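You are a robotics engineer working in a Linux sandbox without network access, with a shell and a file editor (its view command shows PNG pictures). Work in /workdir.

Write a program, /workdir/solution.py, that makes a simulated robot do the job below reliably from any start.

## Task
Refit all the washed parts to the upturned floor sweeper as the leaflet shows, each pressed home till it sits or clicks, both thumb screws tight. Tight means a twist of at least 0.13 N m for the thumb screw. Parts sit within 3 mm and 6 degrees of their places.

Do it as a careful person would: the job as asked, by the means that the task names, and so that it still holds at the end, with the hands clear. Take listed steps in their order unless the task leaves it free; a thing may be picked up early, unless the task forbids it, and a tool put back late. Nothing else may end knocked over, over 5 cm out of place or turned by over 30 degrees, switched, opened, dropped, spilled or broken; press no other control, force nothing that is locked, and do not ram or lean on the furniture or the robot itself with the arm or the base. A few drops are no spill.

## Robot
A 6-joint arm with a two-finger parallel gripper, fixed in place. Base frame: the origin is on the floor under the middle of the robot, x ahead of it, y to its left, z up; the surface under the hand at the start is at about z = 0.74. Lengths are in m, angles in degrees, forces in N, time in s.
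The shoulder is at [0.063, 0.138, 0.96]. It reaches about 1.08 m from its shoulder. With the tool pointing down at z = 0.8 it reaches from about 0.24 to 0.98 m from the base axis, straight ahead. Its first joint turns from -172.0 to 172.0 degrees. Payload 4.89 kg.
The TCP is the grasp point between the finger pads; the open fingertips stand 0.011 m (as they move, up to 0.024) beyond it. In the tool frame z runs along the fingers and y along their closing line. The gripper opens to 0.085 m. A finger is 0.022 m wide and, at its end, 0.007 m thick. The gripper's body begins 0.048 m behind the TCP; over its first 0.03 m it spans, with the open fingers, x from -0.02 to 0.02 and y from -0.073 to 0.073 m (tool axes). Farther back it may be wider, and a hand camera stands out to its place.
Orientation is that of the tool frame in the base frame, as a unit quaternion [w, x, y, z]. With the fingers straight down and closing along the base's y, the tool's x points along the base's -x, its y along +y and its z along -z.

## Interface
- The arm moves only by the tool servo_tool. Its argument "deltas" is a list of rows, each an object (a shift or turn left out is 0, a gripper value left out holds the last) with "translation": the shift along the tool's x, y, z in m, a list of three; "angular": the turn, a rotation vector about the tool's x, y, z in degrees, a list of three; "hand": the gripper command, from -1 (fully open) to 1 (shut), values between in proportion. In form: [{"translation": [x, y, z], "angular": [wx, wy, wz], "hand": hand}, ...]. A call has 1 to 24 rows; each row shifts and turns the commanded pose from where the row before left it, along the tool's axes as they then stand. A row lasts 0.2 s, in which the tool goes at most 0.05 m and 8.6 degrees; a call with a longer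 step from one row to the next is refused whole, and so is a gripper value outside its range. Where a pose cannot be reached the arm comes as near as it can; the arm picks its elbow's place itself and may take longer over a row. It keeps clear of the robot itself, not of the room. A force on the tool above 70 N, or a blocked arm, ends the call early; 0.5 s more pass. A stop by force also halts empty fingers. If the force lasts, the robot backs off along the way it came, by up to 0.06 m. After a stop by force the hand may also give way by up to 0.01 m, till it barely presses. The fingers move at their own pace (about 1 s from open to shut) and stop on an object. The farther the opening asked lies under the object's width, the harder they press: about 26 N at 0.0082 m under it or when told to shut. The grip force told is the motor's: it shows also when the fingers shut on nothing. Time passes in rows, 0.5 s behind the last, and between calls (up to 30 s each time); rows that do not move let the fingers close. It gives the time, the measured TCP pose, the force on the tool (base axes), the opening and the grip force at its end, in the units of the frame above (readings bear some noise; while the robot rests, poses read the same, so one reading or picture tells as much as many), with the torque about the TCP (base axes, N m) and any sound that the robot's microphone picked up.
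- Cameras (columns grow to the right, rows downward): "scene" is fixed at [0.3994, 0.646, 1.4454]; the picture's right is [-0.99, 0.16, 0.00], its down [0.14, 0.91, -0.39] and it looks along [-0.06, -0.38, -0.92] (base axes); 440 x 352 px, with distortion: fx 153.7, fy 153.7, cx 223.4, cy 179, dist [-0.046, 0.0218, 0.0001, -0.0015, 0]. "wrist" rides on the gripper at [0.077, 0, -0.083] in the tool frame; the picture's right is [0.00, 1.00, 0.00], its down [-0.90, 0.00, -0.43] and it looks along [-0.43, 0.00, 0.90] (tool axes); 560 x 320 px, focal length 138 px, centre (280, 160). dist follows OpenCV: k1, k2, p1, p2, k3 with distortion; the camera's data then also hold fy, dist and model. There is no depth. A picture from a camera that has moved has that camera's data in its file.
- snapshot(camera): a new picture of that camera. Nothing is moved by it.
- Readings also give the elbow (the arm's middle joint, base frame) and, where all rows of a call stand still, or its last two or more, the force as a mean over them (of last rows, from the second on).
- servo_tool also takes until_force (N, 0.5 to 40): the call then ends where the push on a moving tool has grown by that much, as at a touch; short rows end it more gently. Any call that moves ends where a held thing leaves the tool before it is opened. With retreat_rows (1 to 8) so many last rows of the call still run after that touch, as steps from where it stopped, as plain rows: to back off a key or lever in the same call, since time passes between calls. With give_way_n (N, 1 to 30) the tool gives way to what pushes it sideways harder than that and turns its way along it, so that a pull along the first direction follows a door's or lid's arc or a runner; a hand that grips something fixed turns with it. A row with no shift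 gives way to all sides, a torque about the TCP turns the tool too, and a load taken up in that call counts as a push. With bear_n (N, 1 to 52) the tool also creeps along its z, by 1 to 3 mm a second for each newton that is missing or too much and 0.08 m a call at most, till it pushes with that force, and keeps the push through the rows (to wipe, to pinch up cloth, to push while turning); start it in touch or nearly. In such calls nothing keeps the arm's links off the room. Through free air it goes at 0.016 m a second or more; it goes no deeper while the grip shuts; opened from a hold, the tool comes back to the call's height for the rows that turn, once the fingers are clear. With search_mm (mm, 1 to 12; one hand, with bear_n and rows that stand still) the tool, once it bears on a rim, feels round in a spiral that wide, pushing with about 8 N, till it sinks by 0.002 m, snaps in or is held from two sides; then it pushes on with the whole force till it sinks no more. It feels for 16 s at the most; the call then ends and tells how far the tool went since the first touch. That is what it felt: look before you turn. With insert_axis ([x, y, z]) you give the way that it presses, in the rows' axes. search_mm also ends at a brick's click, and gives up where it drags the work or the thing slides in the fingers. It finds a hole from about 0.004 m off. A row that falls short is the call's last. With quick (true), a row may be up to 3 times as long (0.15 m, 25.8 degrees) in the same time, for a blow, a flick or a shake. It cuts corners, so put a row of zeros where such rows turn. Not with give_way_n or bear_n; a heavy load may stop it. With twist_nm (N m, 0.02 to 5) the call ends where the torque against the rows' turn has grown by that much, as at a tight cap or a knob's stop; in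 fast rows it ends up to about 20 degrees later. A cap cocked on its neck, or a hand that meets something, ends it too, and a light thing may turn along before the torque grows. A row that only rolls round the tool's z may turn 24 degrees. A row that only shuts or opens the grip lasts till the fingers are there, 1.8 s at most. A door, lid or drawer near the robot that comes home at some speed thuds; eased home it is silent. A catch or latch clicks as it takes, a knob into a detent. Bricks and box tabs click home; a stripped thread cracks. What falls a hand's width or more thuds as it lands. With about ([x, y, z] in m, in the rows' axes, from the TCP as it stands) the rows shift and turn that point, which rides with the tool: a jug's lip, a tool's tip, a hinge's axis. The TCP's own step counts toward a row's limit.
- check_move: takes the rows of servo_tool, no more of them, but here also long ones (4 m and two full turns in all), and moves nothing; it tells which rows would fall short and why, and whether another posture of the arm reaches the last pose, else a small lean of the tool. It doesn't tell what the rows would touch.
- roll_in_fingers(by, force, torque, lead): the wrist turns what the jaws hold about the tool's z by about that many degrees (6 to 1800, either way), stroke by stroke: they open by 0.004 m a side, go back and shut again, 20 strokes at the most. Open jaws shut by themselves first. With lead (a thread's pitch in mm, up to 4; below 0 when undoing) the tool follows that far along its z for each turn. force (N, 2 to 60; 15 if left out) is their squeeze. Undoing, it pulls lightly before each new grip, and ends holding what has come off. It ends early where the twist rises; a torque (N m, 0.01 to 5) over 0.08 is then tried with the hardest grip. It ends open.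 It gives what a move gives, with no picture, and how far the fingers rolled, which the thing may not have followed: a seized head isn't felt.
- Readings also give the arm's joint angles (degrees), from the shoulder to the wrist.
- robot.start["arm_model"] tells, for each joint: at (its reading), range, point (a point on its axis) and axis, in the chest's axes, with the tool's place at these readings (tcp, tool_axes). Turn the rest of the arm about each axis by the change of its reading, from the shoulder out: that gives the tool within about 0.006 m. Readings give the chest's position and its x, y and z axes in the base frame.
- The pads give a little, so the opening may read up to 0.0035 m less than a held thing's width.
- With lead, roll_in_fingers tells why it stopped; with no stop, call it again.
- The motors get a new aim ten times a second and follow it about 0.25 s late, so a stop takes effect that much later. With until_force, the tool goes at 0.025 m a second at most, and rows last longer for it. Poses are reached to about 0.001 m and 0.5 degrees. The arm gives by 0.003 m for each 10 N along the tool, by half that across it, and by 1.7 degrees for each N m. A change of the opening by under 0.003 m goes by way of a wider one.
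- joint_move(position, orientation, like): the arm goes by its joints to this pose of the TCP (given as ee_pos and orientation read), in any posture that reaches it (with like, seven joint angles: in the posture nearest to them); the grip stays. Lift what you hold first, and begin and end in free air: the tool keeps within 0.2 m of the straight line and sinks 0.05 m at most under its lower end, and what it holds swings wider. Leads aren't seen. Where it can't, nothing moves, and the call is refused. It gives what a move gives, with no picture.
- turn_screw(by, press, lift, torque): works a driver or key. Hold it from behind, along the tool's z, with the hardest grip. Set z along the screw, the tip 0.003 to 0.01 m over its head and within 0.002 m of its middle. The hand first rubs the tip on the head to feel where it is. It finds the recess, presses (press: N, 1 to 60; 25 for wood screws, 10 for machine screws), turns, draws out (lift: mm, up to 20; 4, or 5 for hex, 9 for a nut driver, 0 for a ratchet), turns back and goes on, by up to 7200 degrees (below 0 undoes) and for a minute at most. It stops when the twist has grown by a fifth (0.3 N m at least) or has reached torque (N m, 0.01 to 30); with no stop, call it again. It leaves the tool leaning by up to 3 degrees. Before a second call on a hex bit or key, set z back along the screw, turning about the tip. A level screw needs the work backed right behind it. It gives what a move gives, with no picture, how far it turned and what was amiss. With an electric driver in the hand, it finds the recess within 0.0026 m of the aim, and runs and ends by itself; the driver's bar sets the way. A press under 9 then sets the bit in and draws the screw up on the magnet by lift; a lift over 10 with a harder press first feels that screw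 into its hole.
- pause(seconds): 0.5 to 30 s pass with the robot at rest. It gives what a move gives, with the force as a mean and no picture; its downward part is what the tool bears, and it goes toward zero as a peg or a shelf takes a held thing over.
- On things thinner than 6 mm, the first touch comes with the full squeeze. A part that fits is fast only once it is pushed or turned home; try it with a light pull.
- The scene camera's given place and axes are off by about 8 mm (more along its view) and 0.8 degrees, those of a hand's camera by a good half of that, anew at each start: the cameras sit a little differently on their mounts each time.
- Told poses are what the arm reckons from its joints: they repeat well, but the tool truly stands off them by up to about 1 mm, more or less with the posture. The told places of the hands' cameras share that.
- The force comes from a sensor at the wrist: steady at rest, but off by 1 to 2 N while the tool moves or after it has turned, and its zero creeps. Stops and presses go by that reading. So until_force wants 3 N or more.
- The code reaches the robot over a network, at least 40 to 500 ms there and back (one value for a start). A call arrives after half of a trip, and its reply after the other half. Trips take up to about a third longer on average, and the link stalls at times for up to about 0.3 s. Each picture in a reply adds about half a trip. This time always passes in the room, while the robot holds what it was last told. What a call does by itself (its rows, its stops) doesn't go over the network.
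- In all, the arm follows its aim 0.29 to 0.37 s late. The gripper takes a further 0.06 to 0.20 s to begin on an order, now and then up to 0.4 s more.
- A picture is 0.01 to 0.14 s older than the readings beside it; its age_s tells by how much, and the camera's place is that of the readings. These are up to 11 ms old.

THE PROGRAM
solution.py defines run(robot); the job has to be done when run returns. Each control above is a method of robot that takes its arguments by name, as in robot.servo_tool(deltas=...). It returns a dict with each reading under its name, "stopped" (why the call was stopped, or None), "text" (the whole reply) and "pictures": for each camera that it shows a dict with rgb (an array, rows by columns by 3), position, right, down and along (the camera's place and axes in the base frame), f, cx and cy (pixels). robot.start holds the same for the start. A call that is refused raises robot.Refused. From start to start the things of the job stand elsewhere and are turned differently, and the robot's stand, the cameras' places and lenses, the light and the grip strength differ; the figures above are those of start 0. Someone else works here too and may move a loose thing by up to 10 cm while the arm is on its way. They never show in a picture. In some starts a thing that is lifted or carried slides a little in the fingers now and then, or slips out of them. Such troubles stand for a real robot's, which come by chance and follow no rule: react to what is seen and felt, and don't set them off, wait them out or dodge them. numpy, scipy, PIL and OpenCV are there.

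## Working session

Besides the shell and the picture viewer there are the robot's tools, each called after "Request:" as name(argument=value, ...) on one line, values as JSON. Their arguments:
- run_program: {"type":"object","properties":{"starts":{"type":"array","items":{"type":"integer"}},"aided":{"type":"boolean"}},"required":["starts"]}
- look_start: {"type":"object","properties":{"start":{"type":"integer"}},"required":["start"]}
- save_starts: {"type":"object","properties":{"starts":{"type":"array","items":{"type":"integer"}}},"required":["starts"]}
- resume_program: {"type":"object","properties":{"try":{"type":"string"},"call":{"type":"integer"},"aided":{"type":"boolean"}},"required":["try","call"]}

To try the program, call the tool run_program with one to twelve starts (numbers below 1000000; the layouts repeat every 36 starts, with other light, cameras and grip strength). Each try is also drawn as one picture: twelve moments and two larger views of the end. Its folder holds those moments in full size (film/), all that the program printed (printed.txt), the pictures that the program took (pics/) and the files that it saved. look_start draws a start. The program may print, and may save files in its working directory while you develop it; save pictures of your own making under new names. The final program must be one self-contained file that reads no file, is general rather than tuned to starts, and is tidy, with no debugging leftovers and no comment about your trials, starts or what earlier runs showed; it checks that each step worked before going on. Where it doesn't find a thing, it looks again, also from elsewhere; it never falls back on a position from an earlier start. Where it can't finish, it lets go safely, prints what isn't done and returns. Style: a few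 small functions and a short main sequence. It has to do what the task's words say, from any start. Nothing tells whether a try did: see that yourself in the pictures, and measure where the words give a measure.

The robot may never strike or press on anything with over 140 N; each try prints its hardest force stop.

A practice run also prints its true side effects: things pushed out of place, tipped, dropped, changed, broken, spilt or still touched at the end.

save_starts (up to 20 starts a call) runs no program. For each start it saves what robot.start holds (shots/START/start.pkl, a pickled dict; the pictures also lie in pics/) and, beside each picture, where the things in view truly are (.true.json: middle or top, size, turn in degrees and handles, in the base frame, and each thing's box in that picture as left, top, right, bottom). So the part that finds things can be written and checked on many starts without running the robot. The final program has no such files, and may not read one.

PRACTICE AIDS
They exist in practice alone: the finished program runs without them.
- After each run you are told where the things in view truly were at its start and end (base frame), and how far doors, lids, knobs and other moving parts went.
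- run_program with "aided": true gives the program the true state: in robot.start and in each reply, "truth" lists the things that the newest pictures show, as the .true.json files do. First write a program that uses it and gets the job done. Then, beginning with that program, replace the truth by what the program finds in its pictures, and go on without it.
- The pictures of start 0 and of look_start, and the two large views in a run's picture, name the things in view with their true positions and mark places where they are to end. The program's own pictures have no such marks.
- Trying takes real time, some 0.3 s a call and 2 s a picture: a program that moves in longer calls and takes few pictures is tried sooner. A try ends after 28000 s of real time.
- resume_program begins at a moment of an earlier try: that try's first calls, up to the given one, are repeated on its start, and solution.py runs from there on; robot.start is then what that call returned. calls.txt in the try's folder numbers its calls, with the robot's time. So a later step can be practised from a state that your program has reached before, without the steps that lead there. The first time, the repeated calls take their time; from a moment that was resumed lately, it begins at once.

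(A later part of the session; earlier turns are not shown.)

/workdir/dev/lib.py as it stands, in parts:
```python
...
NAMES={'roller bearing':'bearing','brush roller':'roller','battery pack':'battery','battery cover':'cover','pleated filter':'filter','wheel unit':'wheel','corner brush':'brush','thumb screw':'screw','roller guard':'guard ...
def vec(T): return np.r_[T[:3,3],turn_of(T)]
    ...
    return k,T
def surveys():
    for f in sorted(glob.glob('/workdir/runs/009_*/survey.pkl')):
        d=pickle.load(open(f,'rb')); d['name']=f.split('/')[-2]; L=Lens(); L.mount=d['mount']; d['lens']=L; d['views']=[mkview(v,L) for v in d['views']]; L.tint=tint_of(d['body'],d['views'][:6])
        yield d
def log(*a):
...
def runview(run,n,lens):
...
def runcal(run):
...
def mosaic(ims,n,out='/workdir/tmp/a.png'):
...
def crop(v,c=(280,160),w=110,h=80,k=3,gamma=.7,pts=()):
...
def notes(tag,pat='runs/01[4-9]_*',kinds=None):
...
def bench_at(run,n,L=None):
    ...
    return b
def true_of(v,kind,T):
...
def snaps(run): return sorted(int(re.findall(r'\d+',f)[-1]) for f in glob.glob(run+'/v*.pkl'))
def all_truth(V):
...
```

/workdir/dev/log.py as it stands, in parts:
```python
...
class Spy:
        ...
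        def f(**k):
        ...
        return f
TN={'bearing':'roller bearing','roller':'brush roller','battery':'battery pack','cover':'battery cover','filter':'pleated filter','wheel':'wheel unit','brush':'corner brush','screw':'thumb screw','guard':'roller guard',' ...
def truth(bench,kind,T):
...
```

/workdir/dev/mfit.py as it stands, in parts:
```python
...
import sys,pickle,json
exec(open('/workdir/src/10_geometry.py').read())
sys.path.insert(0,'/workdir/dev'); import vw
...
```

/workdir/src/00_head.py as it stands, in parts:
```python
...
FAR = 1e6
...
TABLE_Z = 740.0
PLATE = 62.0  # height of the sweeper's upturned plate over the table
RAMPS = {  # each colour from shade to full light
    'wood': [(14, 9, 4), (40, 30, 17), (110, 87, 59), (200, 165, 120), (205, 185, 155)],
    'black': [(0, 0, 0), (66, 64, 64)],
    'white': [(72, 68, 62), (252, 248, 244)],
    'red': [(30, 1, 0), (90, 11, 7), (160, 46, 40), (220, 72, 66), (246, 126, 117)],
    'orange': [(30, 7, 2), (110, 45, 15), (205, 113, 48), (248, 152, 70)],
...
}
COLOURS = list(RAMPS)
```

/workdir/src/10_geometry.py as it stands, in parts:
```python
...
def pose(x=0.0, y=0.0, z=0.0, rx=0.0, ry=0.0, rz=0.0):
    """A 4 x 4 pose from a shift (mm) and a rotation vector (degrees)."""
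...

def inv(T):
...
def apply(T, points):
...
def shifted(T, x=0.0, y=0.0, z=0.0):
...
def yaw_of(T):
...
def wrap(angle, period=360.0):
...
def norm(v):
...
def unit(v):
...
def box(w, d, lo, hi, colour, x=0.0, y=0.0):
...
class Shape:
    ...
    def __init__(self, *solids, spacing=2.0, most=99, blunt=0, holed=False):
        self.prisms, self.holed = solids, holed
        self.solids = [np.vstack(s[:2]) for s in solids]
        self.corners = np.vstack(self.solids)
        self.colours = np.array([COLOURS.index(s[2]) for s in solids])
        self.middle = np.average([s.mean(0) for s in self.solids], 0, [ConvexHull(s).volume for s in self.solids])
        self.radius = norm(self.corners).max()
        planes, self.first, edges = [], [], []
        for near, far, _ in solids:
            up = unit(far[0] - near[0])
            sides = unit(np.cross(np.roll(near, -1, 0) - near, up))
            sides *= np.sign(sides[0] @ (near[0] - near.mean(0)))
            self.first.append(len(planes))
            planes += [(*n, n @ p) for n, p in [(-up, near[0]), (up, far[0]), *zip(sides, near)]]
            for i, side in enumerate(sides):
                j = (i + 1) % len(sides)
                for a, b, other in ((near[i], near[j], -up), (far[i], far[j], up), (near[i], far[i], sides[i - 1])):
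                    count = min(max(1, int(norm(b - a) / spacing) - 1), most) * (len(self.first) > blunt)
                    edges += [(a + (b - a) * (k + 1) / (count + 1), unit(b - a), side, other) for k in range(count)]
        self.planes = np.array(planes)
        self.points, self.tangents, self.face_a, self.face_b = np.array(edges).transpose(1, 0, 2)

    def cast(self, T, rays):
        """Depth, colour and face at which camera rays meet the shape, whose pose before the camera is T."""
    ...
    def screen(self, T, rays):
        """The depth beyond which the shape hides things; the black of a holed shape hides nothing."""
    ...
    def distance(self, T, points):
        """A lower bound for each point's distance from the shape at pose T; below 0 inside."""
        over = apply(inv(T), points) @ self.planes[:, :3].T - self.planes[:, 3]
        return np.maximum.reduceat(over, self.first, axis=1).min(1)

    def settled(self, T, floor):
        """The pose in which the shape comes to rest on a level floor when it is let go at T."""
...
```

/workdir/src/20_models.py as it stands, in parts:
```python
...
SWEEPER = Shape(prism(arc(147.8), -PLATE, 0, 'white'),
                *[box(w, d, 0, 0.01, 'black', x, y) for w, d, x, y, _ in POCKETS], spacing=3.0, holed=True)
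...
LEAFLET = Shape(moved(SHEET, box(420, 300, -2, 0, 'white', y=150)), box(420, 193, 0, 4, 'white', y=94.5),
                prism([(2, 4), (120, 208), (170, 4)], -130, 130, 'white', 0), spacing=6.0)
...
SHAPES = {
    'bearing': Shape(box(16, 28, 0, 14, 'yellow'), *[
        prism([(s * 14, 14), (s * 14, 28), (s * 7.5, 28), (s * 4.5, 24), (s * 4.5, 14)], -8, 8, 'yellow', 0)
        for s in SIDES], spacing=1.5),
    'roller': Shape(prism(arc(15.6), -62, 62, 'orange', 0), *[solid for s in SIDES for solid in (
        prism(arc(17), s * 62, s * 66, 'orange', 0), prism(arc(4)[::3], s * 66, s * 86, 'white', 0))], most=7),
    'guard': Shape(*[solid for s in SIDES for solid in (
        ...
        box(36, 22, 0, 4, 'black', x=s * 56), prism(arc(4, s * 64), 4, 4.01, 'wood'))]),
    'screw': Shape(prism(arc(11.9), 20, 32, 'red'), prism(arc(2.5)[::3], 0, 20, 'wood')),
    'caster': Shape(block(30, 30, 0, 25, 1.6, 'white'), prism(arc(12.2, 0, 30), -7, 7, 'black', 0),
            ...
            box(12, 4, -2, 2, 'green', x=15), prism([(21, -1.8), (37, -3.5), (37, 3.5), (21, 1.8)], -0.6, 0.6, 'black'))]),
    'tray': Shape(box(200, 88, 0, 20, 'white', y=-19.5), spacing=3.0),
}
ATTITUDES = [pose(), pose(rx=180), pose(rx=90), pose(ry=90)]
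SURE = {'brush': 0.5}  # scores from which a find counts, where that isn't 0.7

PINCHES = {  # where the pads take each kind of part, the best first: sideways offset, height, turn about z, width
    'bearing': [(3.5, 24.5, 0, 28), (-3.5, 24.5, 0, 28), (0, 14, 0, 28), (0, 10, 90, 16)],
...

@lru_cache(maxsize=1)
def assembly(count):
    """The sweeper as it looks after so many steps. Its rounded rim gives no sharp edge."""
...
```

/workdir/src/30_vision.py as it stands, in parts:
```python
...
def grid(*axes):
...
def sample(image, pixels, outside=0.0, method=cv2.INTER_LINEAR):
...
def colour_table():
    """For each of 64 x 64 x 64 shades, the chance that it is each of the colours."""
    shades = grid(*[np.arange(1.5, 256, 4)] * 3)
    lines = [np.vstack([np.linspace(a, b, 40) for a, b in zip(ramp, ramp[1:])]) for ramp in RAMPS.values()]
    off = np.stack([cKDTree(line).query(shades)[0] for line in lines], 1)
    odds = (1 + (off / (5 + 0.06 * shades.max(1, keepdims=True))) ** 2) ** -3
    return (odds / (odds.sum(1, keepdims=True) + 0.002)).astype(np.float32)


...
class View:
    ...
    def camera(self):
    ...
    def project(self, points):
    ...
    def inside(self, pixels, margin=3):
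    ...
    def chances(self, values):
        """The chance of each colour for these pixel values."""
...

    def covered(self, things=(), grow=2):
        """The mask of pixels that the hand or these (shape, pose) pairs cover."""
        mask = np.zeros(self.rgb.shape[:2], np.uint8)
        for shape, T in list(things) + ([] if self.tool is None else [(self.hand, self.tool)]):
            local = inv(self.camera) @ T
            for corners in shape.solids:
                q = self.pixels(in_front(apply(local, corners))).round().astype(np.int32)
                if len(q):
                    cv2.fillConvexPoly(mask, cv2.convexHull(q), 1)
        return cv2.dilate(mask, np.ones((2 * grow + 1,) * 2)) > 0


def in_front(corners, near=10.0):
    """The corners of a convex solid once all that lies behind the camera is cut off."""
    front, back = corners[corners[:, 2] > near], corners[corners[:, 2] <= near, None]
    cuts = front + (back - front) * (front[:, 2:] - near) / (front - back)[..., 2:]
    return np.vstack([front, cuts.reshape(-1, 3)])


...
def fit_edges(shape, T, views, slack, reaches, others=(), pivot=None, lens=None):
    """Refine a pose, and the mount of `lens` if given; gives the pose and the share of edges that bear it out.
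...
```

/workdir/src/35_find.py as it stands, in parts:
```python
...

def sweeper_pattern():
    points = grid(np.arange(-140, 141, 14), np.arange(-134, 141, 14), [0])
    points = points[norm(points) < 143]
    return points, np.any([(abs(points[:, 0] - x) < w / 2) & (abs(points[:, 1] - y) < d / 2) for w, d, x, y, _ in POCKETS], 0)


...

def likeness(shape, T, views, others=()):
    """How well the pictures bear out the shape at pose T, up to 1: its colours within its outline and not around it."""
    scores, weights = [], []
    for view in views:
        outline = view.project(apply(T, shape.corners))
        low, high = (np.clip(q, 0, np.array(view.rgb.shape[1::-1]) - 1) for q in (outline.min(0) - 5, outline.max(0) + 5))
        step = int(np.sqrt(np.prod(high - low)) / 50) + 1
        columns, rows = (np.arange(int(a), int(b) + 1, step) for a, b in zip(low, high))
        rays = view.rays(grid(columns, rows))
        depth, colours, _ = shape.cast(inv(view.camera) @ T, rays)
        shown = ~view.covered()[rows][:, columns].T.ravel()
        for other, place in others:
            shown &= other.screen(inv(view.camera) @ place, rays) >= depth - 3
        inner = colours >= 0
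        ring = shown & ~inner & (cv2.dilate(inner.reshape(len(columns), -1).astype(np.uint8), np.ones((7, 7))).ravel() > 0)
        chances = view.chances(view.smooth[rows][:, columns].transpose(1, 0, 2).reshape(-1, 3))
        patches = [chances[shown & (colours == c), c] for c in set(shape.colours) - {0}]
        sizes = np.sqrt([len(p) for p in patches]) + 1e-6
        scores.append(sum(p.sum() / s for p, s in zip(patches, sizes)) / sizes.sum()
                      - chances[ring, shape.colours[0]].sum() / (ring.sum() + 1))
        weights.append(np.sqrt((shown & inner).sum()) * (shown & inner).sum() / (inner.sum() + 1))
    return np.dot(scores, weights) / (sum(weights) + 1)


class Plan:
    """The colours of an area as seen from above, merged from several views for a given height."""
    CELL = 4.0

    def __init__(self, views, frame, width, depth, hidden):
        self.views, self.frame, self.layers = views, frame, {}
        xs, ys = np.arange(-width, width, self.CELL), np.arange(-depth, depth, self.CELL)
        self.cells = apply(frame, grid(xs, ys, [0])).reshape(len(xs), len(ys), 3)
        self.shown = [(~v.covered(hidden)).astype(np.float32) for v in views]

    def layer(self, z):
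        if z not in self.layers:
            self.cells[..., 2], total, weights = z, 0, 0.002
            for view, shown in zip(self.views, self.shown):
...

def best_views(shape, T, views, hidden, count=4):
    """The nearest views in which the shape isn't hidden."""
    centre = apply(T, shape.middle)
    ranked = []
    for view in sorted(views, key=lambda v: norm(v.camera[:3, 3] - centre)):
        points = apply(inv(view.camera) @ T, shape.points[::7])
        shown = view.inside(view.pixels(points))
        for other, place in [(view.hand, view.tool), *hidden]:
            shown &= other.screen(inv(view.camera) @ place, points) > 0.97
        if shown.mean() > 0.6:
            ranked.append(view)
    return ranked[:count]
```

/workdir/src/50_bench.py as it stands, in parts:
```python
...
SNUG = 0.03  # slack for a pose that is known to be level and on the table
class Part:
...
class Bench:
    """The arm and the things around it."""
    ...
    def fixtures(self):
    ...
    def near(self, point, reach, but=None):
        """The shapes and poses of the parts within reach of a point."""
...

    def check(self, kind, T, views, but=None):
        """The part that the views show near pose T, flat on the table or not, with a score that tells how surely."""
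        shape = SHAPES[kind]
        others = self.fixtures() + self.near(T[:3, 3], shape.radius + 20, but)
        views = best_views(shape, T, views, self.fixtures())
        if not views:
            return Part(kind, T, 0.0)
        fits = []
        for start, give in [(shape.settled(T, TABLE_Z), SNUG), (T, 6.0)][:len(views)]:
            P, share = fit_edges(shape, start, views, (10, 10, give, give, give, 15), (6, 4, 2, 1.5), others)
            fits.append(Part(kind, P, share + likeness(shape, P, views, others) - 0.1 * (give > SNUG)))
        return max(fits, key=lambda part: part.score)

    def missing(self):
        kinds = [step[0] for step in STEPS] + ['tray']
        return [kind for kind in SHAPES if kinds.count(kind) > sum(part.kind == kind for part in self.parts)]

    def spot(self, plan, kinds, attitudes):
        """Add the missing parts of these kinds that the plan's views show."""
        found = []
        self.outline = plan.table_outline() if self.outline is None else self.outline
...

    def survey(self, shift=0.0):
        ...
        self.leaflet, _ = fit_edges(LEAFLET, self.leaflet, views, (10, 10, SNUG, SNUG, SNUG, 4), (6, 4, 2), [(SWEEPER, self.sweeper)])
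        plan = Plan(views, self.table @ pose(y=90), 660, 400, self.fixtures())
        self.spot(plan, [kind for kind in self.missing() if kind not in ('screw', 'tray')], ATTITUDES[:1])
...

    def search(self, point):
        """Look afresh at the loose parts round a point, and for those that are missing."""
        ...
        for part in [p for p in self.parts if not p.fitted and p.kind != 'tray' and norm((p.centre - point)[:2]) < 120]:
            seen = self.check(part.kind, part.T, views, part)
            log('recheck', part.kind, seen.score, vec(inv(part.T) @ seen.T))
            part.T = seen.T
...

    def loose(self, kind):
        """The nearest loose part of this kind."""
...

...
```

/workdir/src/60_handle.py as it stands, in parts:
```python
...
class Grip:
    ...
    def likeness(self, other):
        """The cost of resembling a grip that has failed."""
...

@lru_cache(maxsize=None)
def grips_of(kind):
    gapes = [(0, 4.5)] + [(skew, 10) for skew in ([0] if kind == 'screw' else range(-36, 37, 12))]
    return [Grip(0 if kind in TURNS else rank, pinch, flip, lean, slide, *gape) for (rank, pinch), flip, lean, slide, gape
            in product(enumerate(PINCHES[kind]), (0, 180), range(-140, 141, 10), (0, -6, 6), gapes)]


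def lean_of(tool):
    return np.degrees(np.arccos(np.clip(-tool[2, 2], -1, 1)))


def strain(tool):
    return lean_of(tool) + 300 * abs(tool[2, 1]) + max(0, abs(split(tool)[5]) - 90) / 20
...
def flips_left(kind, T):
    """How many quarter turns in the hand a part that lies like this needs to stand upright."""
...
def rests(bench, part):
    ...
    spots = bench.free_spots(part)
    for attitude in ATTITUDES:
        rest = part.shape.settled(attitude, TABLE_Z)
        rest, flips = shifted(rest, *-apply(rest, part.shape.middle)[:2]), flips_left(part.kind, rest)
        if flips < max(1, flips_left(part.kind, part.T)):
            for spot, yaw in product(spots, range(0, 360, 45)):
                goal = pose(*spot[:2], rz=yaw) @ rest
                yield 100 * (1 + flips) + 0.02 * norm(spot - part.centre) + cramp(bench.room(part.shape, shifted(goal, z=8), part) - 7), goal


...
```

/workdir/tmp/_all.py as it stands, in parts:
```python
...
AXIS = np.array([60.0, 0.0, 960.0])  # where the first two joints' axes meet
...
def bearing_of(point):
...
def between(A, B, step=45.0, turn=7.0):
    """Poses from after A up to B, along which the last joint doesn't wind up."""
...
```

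```bash
cd /workdir && cp -r src tmp/src_015 && cat > tmp/e.py <<'P'
from dev.sub import *
sub('00_head.py',"COLOURS = list(RAMPS)","COLOURS = list(RAMPS) + ['steel']  # steel looks anything from black to white")
sub('30_vision.py',"""    return (odds / (odds.sum(1, keepdims=True) + 0.002)).astype(np.float32)""",
"""    chances = odds / (odds.sum(1, keepdims=True) + 0.002)
    return np.c_[chances, chances[:, COLOURS.index('black')] + chances[:, COLOURS.index('white')]].astype(np.float32)""")
between('30_vision.py',"    def covered(","def in_front",'''    def covered(self, things=(), colour=None):
        """The mask of pixels covered by the hand and by these (shape, pose) pairs, or by their pieces of one colour."""
        mask = np.zeros(self.rgb.shape[:2], np.uint8)
        for shape, T in list(things) + ([] if self.tool is None else [(self.hand, self.tool)]):
            local = inv(self.camera) @ T
            for corners, own in zip(shape.solids, shape.colours):
                q = self.pixels(in_front(apply(local, corners))).round().astype(np.int32)
                if len(q) and colour in (None, own):
                    cv2.fillConvexPoly(mask, cv2.convexHull(q), 1)
        return cv2.dilate(mask, np.ones((5, 5))) > 0


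''')
sub('20_models.py',"s * 66, s * 86, 'white', 0)","s * 66, s * 86, 'steel', 0)")
sub('20_models.py',"0, 20, 'wood')","0, 20, 'steel')")
sub('20_models.py',"box(200, 88, 0, 20, 'white', y=-19.5)","box(200, 88, 0, 20, 'white')")
between('20_models.py',"ATTITUDES =","PINCHES =","""SURE = {'brush': 0.5, 'filter': 0.55}  # scores from which a find counts, where that isn't 0.7
IN_TRAY = {'roller': 5.3, 'screw': 4, 'tray': 0}  # how high things lie in the roller's tray, where that isn't its top

""")
sub('20_models.py',"@lru_cache(maxsize=1)\n",'''@lru_cache(maxsize=None)
def attitudes(kind):
    """The ways in which a part can rest on a floor, upright first, with its middle over the origin."""
    shape, ways = SHAPES[kind], {}
    for tip, turn in product([0] if kind in ('roller', 'tray') else (0, 180, 90, 60, 125), (0, 90, 180)):
        T = shape.settled(pose(rx=tip) @ pose(rz=turn), 0)
        ways.setdefault((round(4 * T[2, 2]), round(apply(T, shape.corners)[:, 2].max())), shifted(T, *-apply(T, shape.middle)[:2]))
    return list(ways.values())


@lru_cache(maxsize=1)
''')
between('35_find.py',"class Plan:",None,'''def best_views(shape, T, views, hidden, count=4):
    """The nearest views in which the shape isn't hidden."""
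    centre = apply(T, shape.middle)
    ranked = []
    for view in sorted(views, key=lambda v: norm(v.camera[:3, 3] - centre)):
        points = apply(inv(view.camera) @ T, shape.points[::7])
        shown = view.inside(view.pixels(points))
        for other, place in [(view.hand, view.tool), *hidden]:
            shown &= other.screen(inv(view.camera) @ place, points) > 0.97
        if shown.mean() > 0.6:
            ranked.append(view)
    return ranked[:count]


class Plan:
    """Several views of an area, as evidence for and against things of each colour that aren't known yet."""

    def __init__(self, views, hidden):
        self.views, self.hidden = views, hidden
        self.shown = {view: (~view.covered(hidden)).astype(np.float32) for view in views}
        self.evidence = {view: (view.chances(view.smooth) - 0.35) * self.shown[view][..., None] for view in views}

    def explain(self, shape, T):
        for view, colour in product(self.views, set(shape.colours)):
            layer = self.evidence[view][..., colour]
            layer[view.covered([(shape, T)], colour) & (layer > 0)] = 0

    def merged(self, cells, colour):
        """The evidence for a colour at a grid of points, mostly from the views that look straight down on them."""
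        total, weights = 0, 0.002
        for view in self.views:
            pixels = view.project(cells)
            weight = sample(self.shown[view], pixels) * unit(view.camera[:3, 3] - cells)[..., 2] ** 4
            total, weights = total + weight * sample(self.evidence[view][..., colour].clip(0), pixels), weights + weight
        return total / weights

    def table_outline(self, cells):
        wood = cv2.morphologyEx((self.merged(cells, 0) > 0.5).astype(np.uint8), cv2.MORPH_OPEN, np.ones((5, 5)))
        _, labels, stats, _ = cv2.connectedComponentsWithStats(wood)
        return cv2.convexHull(cells[(stats[labels, 4] > 0.15 * wood.sum()) & (wood > 0), :2].astype(np.float32))

    def blobs(self, shape, cells):
        """The cells over which the shape's main colour shows, the plainest first."""
        heat = self.merged(cells + (0, 0, 0.6 * np.ptp(shape.corners[:, 2])), shape.colours[0])
        heat = cv2.GaussianBlur(heat, (0, 0), 0.45 * shape.reach / CELL)
        peaks = (heat == cv2.dilate(heat, np.ones((7, 7)))) & (heat > 0.01)
        return cells[peaks][np.argsort(-heat[peaks])]

    def match(self, shape, T, views, turns, shifts):
        """For each of these turns about the shape's middle, the best shift of pose T: (score, pose), the best first."""
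        centre, disc = apply(T, shape.middle), grid(*[np.linspace(-1, 1, 27)] * 2, [0])
        poses = [pose(*centre, *turn) @ pose(*-centre) @ T for turn in turns]
        scores = np.zeros((len(poses), len(shifts)))
        for view in views:
            rays = apply(inv(view.camera), centre) + shape.reach * disc[norm(disc) <= 1]
            pixels = view.pixels(rays[:, None] + shifts @ view.camera[:3, :3])
            columns, rows = (pixels.round().astype(int) * view.inside(pixels)[..., None]).transpose(2, 0, 1)
            seen = self.evidence[view][rows, columns] * (rows > 0)[..., None]
            for score, P in zip(scores, poses):
                colours = shape.cast(inv(view.camera) @ P, rays)[1]
                score += seen[colours > 0, :, colours[colours > 0]].sum(0)
        return sorted([(score.max(), shifted(P, *shifts[score.argmax()])) for score, P in zip(scores, poses)], key=lambda m: -m[0])

    def guesses(self, kind, point, effort):
        """Likely poses of a part near a point on its floor: upright (effort 0), on any side (1) or lying any way at all (2)."""
        shape, steps = SHAPES[kind], np.arange(-6, 7)
        rests = [shifted(T, *point) for T in attitudes(kind)[:None if effort else 1]]
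        views, found = best_views(shape, rests[0], self.views, self.hidden, 3), []
        for T in rests:
            for yaws, step in ((range(0, 360, 15), 3 + shape.reach / 20), (range(-9, 10, 3), 1)):
                score, T = self.match(shape, T, views, grid([0], [0], yaws), step * grid(steps, steps, [0]))[0]
            found.append((score, T))
        if effort > 1:
            turns = 30 * grid(steps, steps, steps)
            for score, T in self.match(shape, rests[0], views, turns[norm(turns) < 180], grid(*[3 * steps[::2]] * 2, 6 * steps))[:8]:
                for step in (15, 10, 5):
                    score, T = self.match(shape, T, views, step * grid(*[(-1, 0, 1)] * 3), grid(*[steps[::2]] * 3))[0]
                found.append((0.9 * score, T))
        return [T for score, T in found if score > max(1, 0.75 * max(score for score, _ in found))]
''')
sub('35_find.py',"def sweeper_pattern","CELL = 4.0\n\n\ndef sweeper_pattern")
sub('10_geometry.py',"self.radius = norm(self.corners).max()","self.radius, self.reach = norm(self.corners).max(), norm(self.corners - self.middle).max()")
between('50_bench.py',"    def check(","    def missing",'''    def floor(self, kind, points):
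        """These points, brought to the height at which a part would rest there: on the sweeper, the tray or the table."""
        points = points * (1, 1, 0) + (0, 0, TABLE_Z)
        stands = [(SWEEPER, self.sweeper, PLATE)] + [(p.shape, p.T, IN_TRAY.get(kind, 20)) for p in self.parts if p.kind == 'tray']
        points[..., 2] += np.max([height * (shape.distance(T, points + (0, 0, 10)) < 0) for shape, T, height in stands], 0)
        return points

    def check(self, kind, T, views, but=None):
        """The part that the views show near pose T, resting or propped up by something, with a score that tells how surely."""
        shape, fits = SHAPES[kind], [Part(kind, T, 0.0)]
        others = self.fixtures() + self.near(T[:3, 3], shape.radius + 20, but)
        views = best_views(shape, T, views, self.fixtures())
        for start, give in [(shape.settled(T, self.floor(kind, apply(T, shape.middle))[2]), SNUG), (T, 6.0)][:len(views)]:
            if give == SNUG or any(other.distance(place, apply(T, shape.points)).min() < 2 for other, place in others):
                P, share = fit_edges(shape, start, views, (10, 10, give, give, give, 15), (6, 4, 2, 1.5), others)
                fits.append(Part(kind, P, share + likeness(shape, P, views, others) - 0.2 * (give > SNUG)))
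        return max(fits, key=lambda part: part.score)

    def plan(self, views, but=None):
        plan = Plan(views, [(LEAFLET, self.leaflet)])
        for shape, T in [(SWEEPER, self.sweeper)] + self.near(AXIS, FAR, but):
            plan.explain(shape, T)
        return plan

    def recheck(self, part, views):
        """Update a loose part's pose from new views; gives whether it's still there."""
        guesses = self.plan(views, part).guesses(part.kind, self.floor(part.kind, part.centre), 1)
        fits = [self.check(part.kind, T, views, part) for T in [part.T] + guesses]
        seen = min(fits, key=lambda fit: fit.doubt - 0.05 * (fit is fits[0]))
        log('recheck', part.kind, seen.score, vec(inv(part.T) @ seen.T), truth(self, part.kind, seen.T))
        part.score = seen.score  # log
        if seen.doubt < 0.15:
            part.T = seen.T
        return seen.doubt < 0.15

''')
between('50_bench.py',"    def spot(","    def survey",'''    def spot(self, views, frame, width, depth):
        """Add the missing parts that the views show within so far of a frame's origin."""
        plan, xs, ys = self.plan(views), np.arange(-width, width, CELL), np.arange(-depth, depth, CELL)
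        cells = apply(shifted(frame, z=TABLE_Z - frame[2, 3]), grid(xs, ys, [0])).reshape(len(xs), len(ys), 3)
        self.outline = plan.table_outline(cells) if self.outline is None else self.outline
        for effort, doubt in ((0, -0.3), (0, -0.15), (1, 0), (2, 0)):
            found = []
            for kind in self.missing():
                points = [point for point in plan.blobs(SHAPES[kind], self.floor(kind, cells))
                          if cv2.pointPolygonTest(self.outline, tuple(point[:2]), True) > -10]
                found += [self.check(kind, T, views) for point in points[:2 if effort > 1 else 4] for T in plan.guesses(kind, point, effort)]
            for part in sorted(found, key=lambda p: p.doubt):
                if part.doubt < doubt and part.kind in self.missing() and not any(map(part.overlaps, self.parts)):
                    log('found', effort, part.kind, part.score, vec(part.T), truth(self, part.kind, part.T))
                    self.parts.append(part)
                    plan.explain(part.shape, part.T)

''')
between('50_bench.py',"        plan = Plan(views, self.table @","    def search","""        self.spot(views, self.table @ pose(y=90), 660, 400)

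""")
between('50_bench.py',"            seen = self.check(part.kind, part.T, views, part)\n            log('recheck'","    def loose","""            if not self.recheck(part, views):
                self.parts.remove(part)
        self.spot(views, over, 260, 260)

""")
sub('10_geometry.py',"return np.maximum.reduceat(over, self.first, axis=1).min(1)\n\n    def settled","return np.maximum.reduceat(over, self.first, axis=-1).min(-1)\n\n    def settled")
sub('60_handle.py',"""    for attitude in ATTITUDES:
        rest = part.shape.settled(attitude, TABLE_Z)
        rest, flips = shifted(rest, *-apply(rest, part.shape.middle)[:2]), flips_left(part.kind, rest)
""","""    for rest in attitudes(part.kind):
        flips = flips_left(part.kind, rest)
""")
sub('60_handle.py',"goal = pose(*spot[:2], rz=yaw) @ rest","goal = pose(*spot[:2], TABLE_Z, rz=yaw) @ rest")
P
./py tmp/e.py; cat >> dev/lib.py <<'P'
def truth(*a): return ''
NAMES['roller holder']='tray'
def err(p,ts):
    k=p.kind; ts=[t for t in ts if NAMES.get(t['name'])==k]
    if not ts: return None
    t=min(ts,key=lambda t:norm(np.array(t['centre'])*1000-p.centre)); c=SHAPES[k].corners; mid=(c.min(0)+c.max(0))/2
    e=apply(inv(p.T),np.array(t['centre'])*1000)-mid
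    if k=='brush': e=np.array([norm(e[:2]+mid[:2])-6,0,e[2]])
    if k=='tray': e=e*(1,.5,0)
    yaw=0 if k in('screw','brush') or t['tilt']>30 and k!='roller' else wrap(t['yaw']-yaw_of(p.T),180)
    return e,yaw,np.degrees(np.arccos(np.clip(p.T[2,2],-1,1)))-(t['tilt'] if k!='roller' or t['tilt']<9 else 0)
def odd(p,ts,lim=2.6):
    r=err(p,ts)
    if r is None: return f'| {p.kind}? {p.score:.2f}' if p.doubt>-.15 else ''
    e,y,t=r
    return f'| {p.kind} {p.score:.2f} {e.round().astype(int)} y{y:.0f} t{t:.0f}' if norm(e)>lim or abs(y)>1.5*lim or abs(t)>lim or p.doubt>-.08 else ''
P
sed -i "s/'lid':'dust cup lid'}/'lid':'dust cup lid','tray':'roller holder'}/" dev/log.py
cat > dev/t_survey.py <<'P'
from dev.lib import *
def data():
    if sys.argv[2]=='old':
        for d in surveys():
            b=Bench.__new__(Bench); b.sweeper=d['body']; b.leaflet=d['leaf']; b.table=pose(*b.sweeper[:3,3],rz=bearing_of(b.sweeper[:3,3])-90); yield d['name'],b,d['views']
    for run in sorted(glob.glob('runs/'+sys.argv[2])):
        L,B=runcal(run); yield run[5:],bench_at(run,99999 if 0 else min(int(re.findall(r'\d+',f)[-1]) for f in glob.glob(run+'/state*'))),[runview(run,n,L) for n in snaps(run)[6:16]]
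for n,(name,b,V) in enumerate(data()):
    if n%2!=int(sys.argv[1]): continue
    t=time.time(); b.parts=[]; b.outline=None
    b.spot(V,b.table@pose(y=90),660,400); ts=all_truth(V)
    print(name,round(time.time()-t),b.missing(),*[odd(p,ts,5) for p in b.parts],flush=True)
P
cat > two <<'P'
#!/bin/bash
s=$1; shift; ./py $s 0 "$@" > tmp/s0.txt 2>&1 &  ./py $s 1 "$@" > tmp/s1.txt 2>&1; wait; cat tmp/s0.txt tmp/s1.txt | tr -s ' '
P
chmod +x two; mv tr trb; ./py - <<'P'
from dev.lib import *
print({k:[(round(np.degrees(np.arccos(T[2,2].clip(-1,1)))),round(apply(T,SHAPES[k].corners)[:,2].max())) for T in attitudes(k)] for k in SHAPES})
P
./two dev/t_survey.py '015_*'
```

```text
{'bearing': [(0, 28), (180, 28), (90, 28), (90, 16)], 'roller': [(8, 34)], 'guard': [(0, 26), (180, 26), (90, 72), (90, 192)], 'wiper': [(0, 26), (180, 26), (103, 14), (97, 118)], 'cup': [(0, 44), (180, 44), (90, 50), (90, 110)], 'battery': [(0, 37), (180, 37), (90, 37), (90, 68)], 'filter': [(0, 35), (180, 35), (90, 42), (90, 49), (127, 45), (139, 46)], 'lid': [(0, 13), (180, 13), (90, 50), (90, 110)], 'cover': [(0, 15), (180, 15), (90, 45)], 'screw': [(0, 32), (180, 32), (90, 24), (65, 26)], 'caster': [(0, 42), (112, 37), (90, 30)], 'wheel': [(0, 58), (173, 62), (90, 75), (90, 31), (132, 76)], 'brush': [(0, 22), (180, 22), (66, 50)], 'tray': [(0, 20)]}
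015_start1 28 ['caster'] | roller 1.05 [ 1 -2 5] y0 t0 | cover 0.77 [ 0 -1 0] y0 t0
015_start12 25 ['caster'] 
015_start18 54 ['screw', 'caster', 'tray'] | roller 0.97 [ 1 -2 5] y-1 t0 | filter 0.80 [-1 1 0] y-9 t0 | filter 0.68 [ 0 1 -1] y-10 t0
015_start5 57 ['cover', 'caster'] | filter 0.55 [-4 -3 0] y1 t0
015_start11 49 ['guard', 'caster'] | roller 0.87 [ 1 -2 5] y-1 t0 | screw 0.92 [ 1 -1 0] y0 t-0
015_start16 22 ['caster'] 
015_start3 21 [] | roller 0.99 [ 3 -2 5] y-0 t0 
015_start8 30 ['guard'] 
```

```bash
cd /workdir && cat >> dev/t_survey.py <<'P'
    plan=b.plan(V); xs,ys=np.arange(-660,660,4),np.arange(-400,400,4); cells=apply(b.table@pose(y=90),grid(xs,ys,[0])).reshape(len(xs),len(ys),3)
    for k in b.missing():
        bl=np.array([p for p in plan.blobs(SHAPES[k],b.floor(k,cells)) if cv2.pointPolygonTest(b.outline,tuple(p[:2]),True)>-10])
        cs=[np.array(t['centre'])*1000 for t in ts if NAMES.get(t['name'])==k] or [p.centre for f in sorted(glob.glob(f'runs/{name}/state*'))[:14] for p in bench_at('runs/'+name,int(f[-7:-4])).parts if p.kind==k and not p.fitted][-1:]
        for c in cs:
            if any(p.kind==k and norm(p.centre-c)<20 for p in b.parts): continue
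            i=norm((bl-c)[:,:2]).argmin(); G=plan.guesses(k,bl[i],0)
            print('   ',k,apply(inv(b.table),c).round(),'rank',i,(bl[i]-c).round(),[((T[:2,3]-c[:2]).round().tolist(),round(float(b.check(k,T,V).score),2)) for T in G],apply(inv(b.table),bl[:4])[:,:2].round().tolist())
P
./two dev/t_survey.py '015_*'
```

```text
015_start1 32 ['caster'] | roller 1.05 [ 1 -2 5] y0 t0 | cover 0.77 [ 0 -1 0] y0 t0
 caster [-354. 137. 17.] rank 6 [ -1. 2. -17.] [([1.0, 2.0], 1.29)] [[388.0, 486.0], [656.0, 434.0], [580.0, 446.0], [536.0, 454.0]]
015_start12 23 ['caster'] 
 caster [-439. -12. 21.] rank 7 [ 4. -0. -21.] [([-1.0, 2.0], 1.24)] [[604.0, 474.0], [-520.0, -34.0], [372.0, -234.0], [-536.0, 2.0]]
015_start18 60 ['screw', 'caster', 'tray'] | roller 0.97 [ 1 -2 5] y-1 t0 | filter 0.80 [-1 1 0] y-9 t0 | filter 0.68 [ 0 1 -1] y-10 t0
 screw [-506. -68. 16.] rank 0 [ 9. -4. -16.] [([15.0, -15.0], 0.43)] [[-496.0, -66.0], [-312.0, -34.0]]
 caster [-193. 147. 17.] rank 4 [ -9. 6. -17.] [([0.0, -1.0], 1.24)] [[-256.0, -94.0], [-328.0, -82.0], [-392.0, -66.0], [360.0, -218.0]]
 tray [-323. -79. 10.] rank 0 [-49. -21. -10.] [([-106.0, -78.0], 0.17)] [[-348.0, -126.0], [-196.0, 142.0], [392.0, 42.0]]
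015_start5 50 ['cover', 'caster'] | filter 0.55 [-4 -3 0] y1 t0
 cover [-267. 1. 7.] rank 0 [-11. 12. -7.] [([-7.0, -0.0], 0.77)] [[-284.0, 2.0], [596.0, 202.0], [600.0, 402.0], [236.0, 2.0]]
 caster [-431. 131. 17.] rank 5 [ -2. -6. -17.] [([-2.0, 0.0], 0.9)] [[584.0, 486.0], [-260.0, -2.0], [372.0, -206.0], [-524.0, -34.0]]
015_start11 50 ['guard', 'caster'] | roller 0.87 [ 1 -2 5] y-1 t0 | screw 0.92 [ 1 -1 0] y0 t-0
 guard [297. -99. 13.] rank 3 [ 87. 111. -13.] [] [[560.0, 390.0], [580.0, 230.0], [608.0, -58.0], [264.0, 38.0]]
 caster [-489. -49. 17.] rank 2 [-54. 27. -17.] [([-85.0, 47.0], 0.19)] [[-580.0, -166.0], [-612.0, 46.0], [-544.0, -74.0], [-244.0, -22.0]]
015_start16 24 ['caster'] 
 caster [-512. -63. 21.] rank 13 [-102. -25. -21.] [] [[200.0, 486.0], [460.0, -230.0], [-276.0, 186.0], [304.0, 2.0]]
015_start3 20 [] | roller 0.99 [ 3 -2 5] y-0 t0 
015_start8 27 ['guard'] 
 guard [ 298. -162. 13.] rank 1 [ 51. 142. -13.] [] [[604.0, 262.0], [240.0, -22.0], [-140.0, 58.0], [580.0, -82.0]]
```

```bash
cd /workdir && cat > tmp/e.py <<'P'
from dev.sub import *
between('35_find.py',"    def blobs(","    def match",'''    def blobs(self, shape, cells, mask):
        """The cells over which a patch of the shape's main colour shows, the plainest first."""
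        heat = mask * self.merged(cells + (0, 0, 0.6 * np.ptp(shape.corners[:, 2])), shape.colours[0])
        heat = np.subtract(*[cv2.GaussianBlur(heat, (0, 0), spread * shape.reach / CELL) for spread in (0.45, 1.2)])
        peaks = (heat == cv2.dilate(heat, np.ones((7, 7)))) & (heat > 0.01)
        return cells[peaks][np.argsort(-heat[peaks])]

''')
sub('35_find.py',"return [T for score, T in found if score > max(1, 0.75 * max(score for score, _ in found))]","return [(score, T) for score, T in found if score > max(1, 0.75 * max(score for score, _ in found))]")
sub('35_find.py','"""Likely poses of a part near a point on its floor: upright (effort 0), on any side (1) or lying any way at all (2)."""','"""Likely (score, pose) of a part near a point on its floor: upright (effort 0), on any side (1) or any way at all (2)."""')
sub('35_find.py',"3 + shape.reach / 20","2 + shape.reach / 12")
sub('50_bench.py',"for T in [part.T] + guesses]","for _, T in [(0, part.T)] + guesses]")
between('50_bench.py',"        for effort, doubt in","            for part in sorted(found","""        mask = np.reshape([cv2.pointPolygonTest(self.outline, (x, y), False) > 0 for x, y, _ in cells.reshape(-1, 3)], cells.shape[:2])
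        for effort, doubt in ((0, -0.3), (0, -0.15), (1, 0), (2, 0)):
            found = []
            for kind in self.missing():
                points = plan.blobs(SHAPES[kind], self.floor(kind, cells), mask)[:2 if effort > 1 else 8]
                guesses = sorted([guess for point in points for guess in plan.guesses(kind, point, effort)], key=lambda g: -g[0])
                found += [self.check(kind, T, views) for score, T in guesses[:4 + 4 * effort] if score > 0.3 * guesses[0][0]]
""")
sub('20_models.py',"'filter': 0.55}","'filter': 0.55, 'screw': 0.55}")
sub('20_models.py',"box(200, 88, 0, 20, 'white')","box(200, 88, 0, 20, 'white'), box(172, 46, 20, 20.01, 'wood', y=19.5)")
sub('dev/t_survey.py',"[p for p in plan.blobs(SHAPES[k],b.floor(k,cells)) if cv2.pointPolygonTest(b.outline,tuple(p[:2]),True)>-10]","plan.blobs(SHAPES[k],b.floor(k,cells),np.reshape([cv2.pointPolygonTest(b.outline, (x, y), False) > 0 for x, y, _ in cells.reshape(-1, 3)], cells.shape[:2]))")
sub('dev/t_survey.py',"for T in G]","for _,T in G]")
P
./py tmp/e.py; ./two dev/t_survey.py '015_*'; ./two dev/t_survey.py old
```

```text
015_start1 55 ['wiper', 'caster'] | roller 1.05 [ 1 -2 5] y0 t0 | cover 0.78 [ 0 -1 0] y0 t0
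 wiper [244. -38. 13.] rank 2 [ -6. 4. -13.] [([-0.0, 0.0], 1.31)] [[-244.0, 66.0], [364.0, 486.0], [236.0, -38.0], [-356.0, 138.0]]
 caster [-354. 137. 17.] rank 5 [ -1. 2. -17.] [([1.0, 2.0], 1.29)] [[316.0, 486.0], [-248.0, 66.0], [-532.0, 254.0], [624.0, 426.0]]
015_start12 45 ['wiper', 'caster'] 
 wiper [ 448. -128. 13.] rank 4 [ -1. -1. -13.] [([-0.0, 0.0], 1.48)] [[-528.0, -22.0], [300.0, 486.0], [-260.0, -10.0], [392.0, 486.0]]
 caster [-439. -12. 21.] rank 12 [ 4. -0. -21.] [([-1.0, 2.0], 1.24)] [[604.0, 446.0], [-520.0, -38.0], [-568.0, 422.0], [-268.0, -6.0]]
015_start18 42 ['wiper'] | filter 0.80 [-1 1 0] y-9 t0 | filter 0.68 [ 0 1 -1] y-11 t0 | screw 0.83 [2 0 0] y0 t-0
 wiper [491. -29. 13.] rank 1 [ -4. 7. -13.] [([1.0, 2.0], 1.37)] [[428.0, 486.0], [484.0, -26.0], [-252.0, 26.0], [380.0, -210.0]]
015_start5 70 ['wiper', 'cover', 'caster'] | filter 0.55 [-4 -3 0] y1 t0
 wiper [231. -41. 13.] rank 2 [ -6. 10. -13.] [([-1.0, -0.0], 1.16)] [[-252.0, -6.0], [-592.0, 202.0], [220.0, -38.0], [-540.0, -30.0]]
 cover [-267. 1. 7.] rank 0 [-11. 12. -7.] [([-5.0, 2.0], 0.77)] [[-284.0, 2.0], [236.0, 2.0], [588.0, 238.0], [-436.0, 130.0]]
 caster [-431. 131. 17.] rank 18 [ -2. -6. -17.] [([-2.0, 0.0], 0.9)] [[-596.0, -114.0], [-596.0, 34.0], [568.0, 486.0], [-600.0, 94.0]]
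015_start11 59 ['wiper', 'cover', 'caster'] 
 wiper [273. -25. 13.] rank 5 [ -1. -0. -13.] [([3.0, -5.0], 1.02)] [[-556.0, -78.0], [-232.0, -26.0], [-568.0, -166.0], [-588.0, 154.0]]
 cover [-243. -23. 7.] rank 0 [-3. 4. -7.] [([-6.0, 3.0], 1.1)] [[-248.0, -22.0], [264.0, 46.0], [-500.0, -50.0], [600.0, -54.0]]
 caster [-489. -49. 17.] rank 35 [ 10. 11. -17.] [([-3.0, 3.0], 0.66)] [[-556.0, -178.0], [-596.0, 38.0], [-628.0, 414.0], [-540.0, -74.0]]
015_start16 51 ['wiper', 'caster'] 
 wiper [265. -67. 13.] rank 5 [ -4. 17. -13.] [([-3.0, 4.0], 1.11)] [[-548.0, -26.0], [-556.0, 214.0], [-276.0, 182.0], [196.0, 486.0]]
 caster [-512. -63. 21.] rank 6 [ 29. 5. -21.] [([1.0, -1.0], 0.78)] [[612.0, 442.0], [-568.0, -30.0], [184.0, 486.0], [-572.0, 34.0]]
015_start3 34 ['wiper'] 
 wiper [378. -77. 13.] rank 3 [ 1. -2. -13.] [([-2.0, 0.0], 0.94)] [[-244.0, -6.0], [624.0, 422.0], [256.0, 486.0], [380.0, -78.0]]
015_start8 33 ['tray'] | screw 0.75 [ 8 -8 -4] y0 t-91
 tray [-357. -100. 23.] rank 0 [-11. -31. -23.] [([-83.0, -95.0], 0.03)] [[-344.0, -130.0], [320.0, 486.0], [272.0, -6.0], [392.0, 18.0]]
009_start11 35 ['screw', 'caster'] | roller 1.02 [-2 0 5] y-0 t0 
 screw [-123. -165. -46.] rank 0 [ 4. -0. -16.] [([8.0, -0.0], 0.4)] [[-120.0, -162.0]]
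009_start15 35 ['wiper', 'caster'] | roller 1.05 [-3 1 5] y1 t0 
 wiper [185. 102. -50.] rank 2 [ 8. 8. -13.] [([-1.0, 2.0], 1.24)] [[-660.0, 362.0], [-628.0, 250.0], [184.0, 114.0], [-612.0, -34.0]]
 caster [-516. 92. -42.] rank 7 [ -5. -9. -21.] [([-1.0, 1.0], 0.94)] [[-624.0, 122.0], [-516.0, 426.0], [-620.0, 382.0], [-612.0, -42.0]]
009_start18 24 [] | screw 1.13 [0 6 5] y0 t-115
009_start23 29 ['caster'] 
 caster [-489. 54. -41.] rank 9 [ -7. -10. -21.] [([-1.0, 3.0], 1.11)] [[-580.0, 98.0], [-556.0, 234.0], [256.0, 418.0], [368.0, 410.0]]
009_start30 39 ['cup'] | screw 0.97 [4 6 0] y0 t0 
 cup [238. 56. -39.] rank 0 [-14. 12. -22.] [([10.0, -5.0], 1.08)] [[220.0, 54.0], [568.0, 238.0], [564.0, 358.0], [592.0, -134.0]]
009_start44 37 ['cup'] 
009_start13 34 [] | roller 1.00 [-3 3 5] y-1 t0 | wiper 0.77 [284 555 0] y0 t0
009_start16 32 ['wiper', 'caster'] 
 wiper [273. -54. -49.] rank 10 [ 5. -15. -13.] [([-0.0, -5.0], 1.33)] [[-240.0, 486.0], [-540.0, 486.0], [580.0, 486.0], [-468.0, 486.0]]
 caster [-504. -83. -41.] rank 10 [ 1. -8. -21.] [([-1.0, 0.0], 0.92)] [[-56.0, 486.0], [168.0, 486.0], [-136.0, 486.0], [300.0, 478.0]]
009_start20 28 ['wiper'] 
 wiper [252. -86. -49.] rank 5 [ -4. 3. -13.] [([0.0, -1.0], 1.52)] [[-504.0, 446.0], [528.0, 382.0], [656.0, 350.0], [140.0, 486.0]]
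009_start3 45 ['wiper', 'cup', 'caster'] 
 wiper [367. -95. -49.] rank 8 [ -2. 3. -13.] [([2.0, -0.0], 1.25)] [[656.0, 386.0], [136.0, 486.0], [-540.0, 290.0], [-520.0, 430.0]]
009_start4 42 ['caster'] | roller 1.10 [-1 1 5] y1 t0 | bearing 1.07 [-1 3 0] y9 t0 | cover 0.77 [0 2 0] y1 t0 | brush 0.57 [2 0 0] y0 t0 | cup? 0.82
009_start9 37 ['wiper', 'caster'] | roller 1.06 [-2 0 5] y1 t0 
 wiper [231. -6. -49.] rank 8 [ 4. -4. -13.] [([-0.0, -1.0], 1.6)] [[176.0, 486.0], [-572.0, 290.0], [384.0, 486.0], [-556.0, 486.0]]
```

```bash
cd /workdir && cat > tmp/e.py <<'P'
from dev.sub import *
between('35_find.py',"        centre, disc = apply","        return sorted([(score.max()",'''        centre, square = apply(T, shape.middle), grid(*[np.linspace(-1, 1, 29)] * 2, [0])
        poses = [pose(*centre, *turn) @ pose(*-centre) @ T for turn in turns]
        scores = np.zeros((len(poses), len(shifts)))
        for view in views:
            rays = apply(inv(view.camera), centre) + (shape.reach + 8) * square
            pixels = view.pixels(rays[:, None] + shifts @ view.camera[:3, :3])
            seen = {c: sample(self.evidence[view][c], pixels) for c in set(shape.colours) - {0}}
            for score, P in zip(scores, poses):
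                colours = shape.cast(inv(view.camera) @ P, rays)[1]
                own, ring = colours == shape.colours[0], ring_round(colours.reshape(29, 29) >= 0, 2).ravel()
                score += sum((colours == c) @ seen[c] for c in seen) - own.sum() * seen[shape.colours[0]][ring].clip(0).mean(0)
''')
sub('35_find.py',"ring = shown & ~inner & (cv2.dilate(inner.reshape(len(columns), -1).astype(np.uint8), np.ones((7, 7))).ravel() > 0)","ring = shown & ring_round(inner.reshape(len(columns), -1), 3).ravel()")
sub('35_find.py',"def likeness(","""def ring_round(mask, width):
    return ~mask & (cv2.dilate(mask.astype(np.uint8), np.ones((2 * width + 1,) * 2)) > 0)


def likeness(""")
sub('35_find.py',"(view.chances(view.smooth) - 0.35) * self.shown[view][..., None] for","(view.chances(view.smooth).transpose(2, 0, 1).copy() - 0.35) * self.shown[view] for")
sub('35_find.py',"layer = self.evidence[view][..., colour]","layer = self.evidence[view][colour]")
sub('35_find.py',"self.evidence[view][..., colour].clip(0)","self.evidence[view][colour].clip(0)")
sub('35_find.py',"score > max(1, 0.75 * max(score for score, _ in found))]","score > max(score for score, _ in found) - 25]")
sub('50_bench.py',"[:2 if effort > 1 else 8]","[:(16, 8, 2)[effort]]")
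sub('50_bench.py'," if score > 0.3 * guesses[0][0]]"," if score > -30]")
sub('35_find.py',"& (heat > 0.01)","& (heat > max(0.01, heat.max() / 8))")
sub('dev/t_survey.py',"round(float(b.check(k,T,V).score),2)) for _,T in G]","round(float(b.check(k,T,V).score),2),round(_)) for _,T in G]")
P
./py tmp/e.py; ./two dev/t_survey.py '015_*'; ./two dev/t_survey.py old
```

```text
015_start1 25 [] | roller 1.04 [ 1 -3 5] y0 t0 | cover 0.78 [ 0 -1 0] y0 t0
015_start12 20 [] 
015_start18 23 [] | filter 0.80 [-1 1 0] y-9 t0 | filter 0.68 [ 0 1 -1] y-11 t0 | screw 0.80 [0 3 0] y0 t-0
015_start5 35 ['caster'] | cover 0.78 [-1 0 0] y0 t0 | filter 0.56 [2 1 0] y12 t0
 caster [-431. 131. 17.] rank 17 [ -2. -6. -17.] [([-1.0, 0.0], 0.9, 172)] [[-596.0, -114.0], [-596.0, 34.0], [568.0, 486.0], [-600.0, 94.0]]
015_start11 42 ['caster'] | wiper 0.72 [ 18 -875 0] y87 t0
 caster [-489. -49. 17.] rank 1 [-51. 24. -17.] [([-70.0, 55.0], 0.25, 32)] [[-596.0, 38.0], [-540.0, -74.0], [-628.0, 414.0], [-560.0, -58.0]]
015_start16 36 ['caster'] 
 caster [-512. -63. 21.] rank 6 [ 29. 5. -21.] [([0.0, -0.0], 0.78, 71)] [[612.0, 442.0], [-568.0, -30.0], [184.0, 486.0], [-572.0, 34.0]]
015_start3 22 [] 
015_start8 17 [] | screw 0.73 [ 4 -11 -4] y0 t-91
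009_start11 29 ['screw'] | roller 1.01 [-2 0 5] y0 t0 
 screw [-123. -165. -46.] rank 0 [ 4. -0. -16.] [([8.0, -0.0], 0.36, 28)] [[-120.0, -162.0]]
009_start15 23 [] | roller 1.06 [-4 1 5] y1 t0 
009_start18 22 [] | screw 1.14 [0 6 4] y0 t-115 
009_start23 23 [] 
009_start30 20 [] | screw 0.96 [-1 8 0] y0 t0 | screw 1.13 [ 1 0 19] y0 t-1
009_start44 21 [] 
009_start13 20 [] 
009_start16 24 [] | wiper 0.70 [-515 541 0] y11 t0
009_start20 20 [] 
009_start3 18 [] | roller 1.00 [3 1 5] y0 t0 
009_start4 38 ['caster'] | roller 1.08 [-1 1 5] y1 t0 | bearing 1.07 [-1 3 0] y9 t0 | cup? 1.04 | cover 0.77 [0 2 0] y1 t0
009_start9 14 [] | roller 1.04 [-2 0 5] y1 t0 
```

```bash
cd /workdir && cat > tmp/q.py <<'P'
from dev.lib import *
ims=[]
def add(V,k,fix,tilted=True,n=3):
    for t in all_truth(V):
        if NAMES.get(t['name'])==k and (t['tilt']>20)==tilted:
            c=np.array(t['centre'])*1000
            for v in best_views(SHAPES[k],pose(*c),V,fix,n): ims.append(crop(v,v.project(c),*((20,20,4) if k=='screw' else (40,40,2)),.8))
for d in surveys():
    if d['name'] in('009_start11','009_start18','009_start30'): add(d['views'],'screw',[(SWEEPER,d['body'])])
for run,k in(('8','screw'),('11','caster'),('16','caster')):
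    run='runs/015_start'+run; L,B=runcal(run); add([runview(run,n,L) for n in snaps(run)[6:16]],k,[(SWEEPER,B)],k=='screw')
for d in notes('close','runs/015_*',['screw']):
    t=true_of(d['view'],'screw',d['T'])
    if t and t['tilt']>20 and len(ims)<27: v=d['view']; ims.append(crop(v,v.project(np.array(t['centre'])*1000),40,40,2,.8))
mosaic(ims,9)
P
./py tmp/q.py
```

```text
(no output)
```

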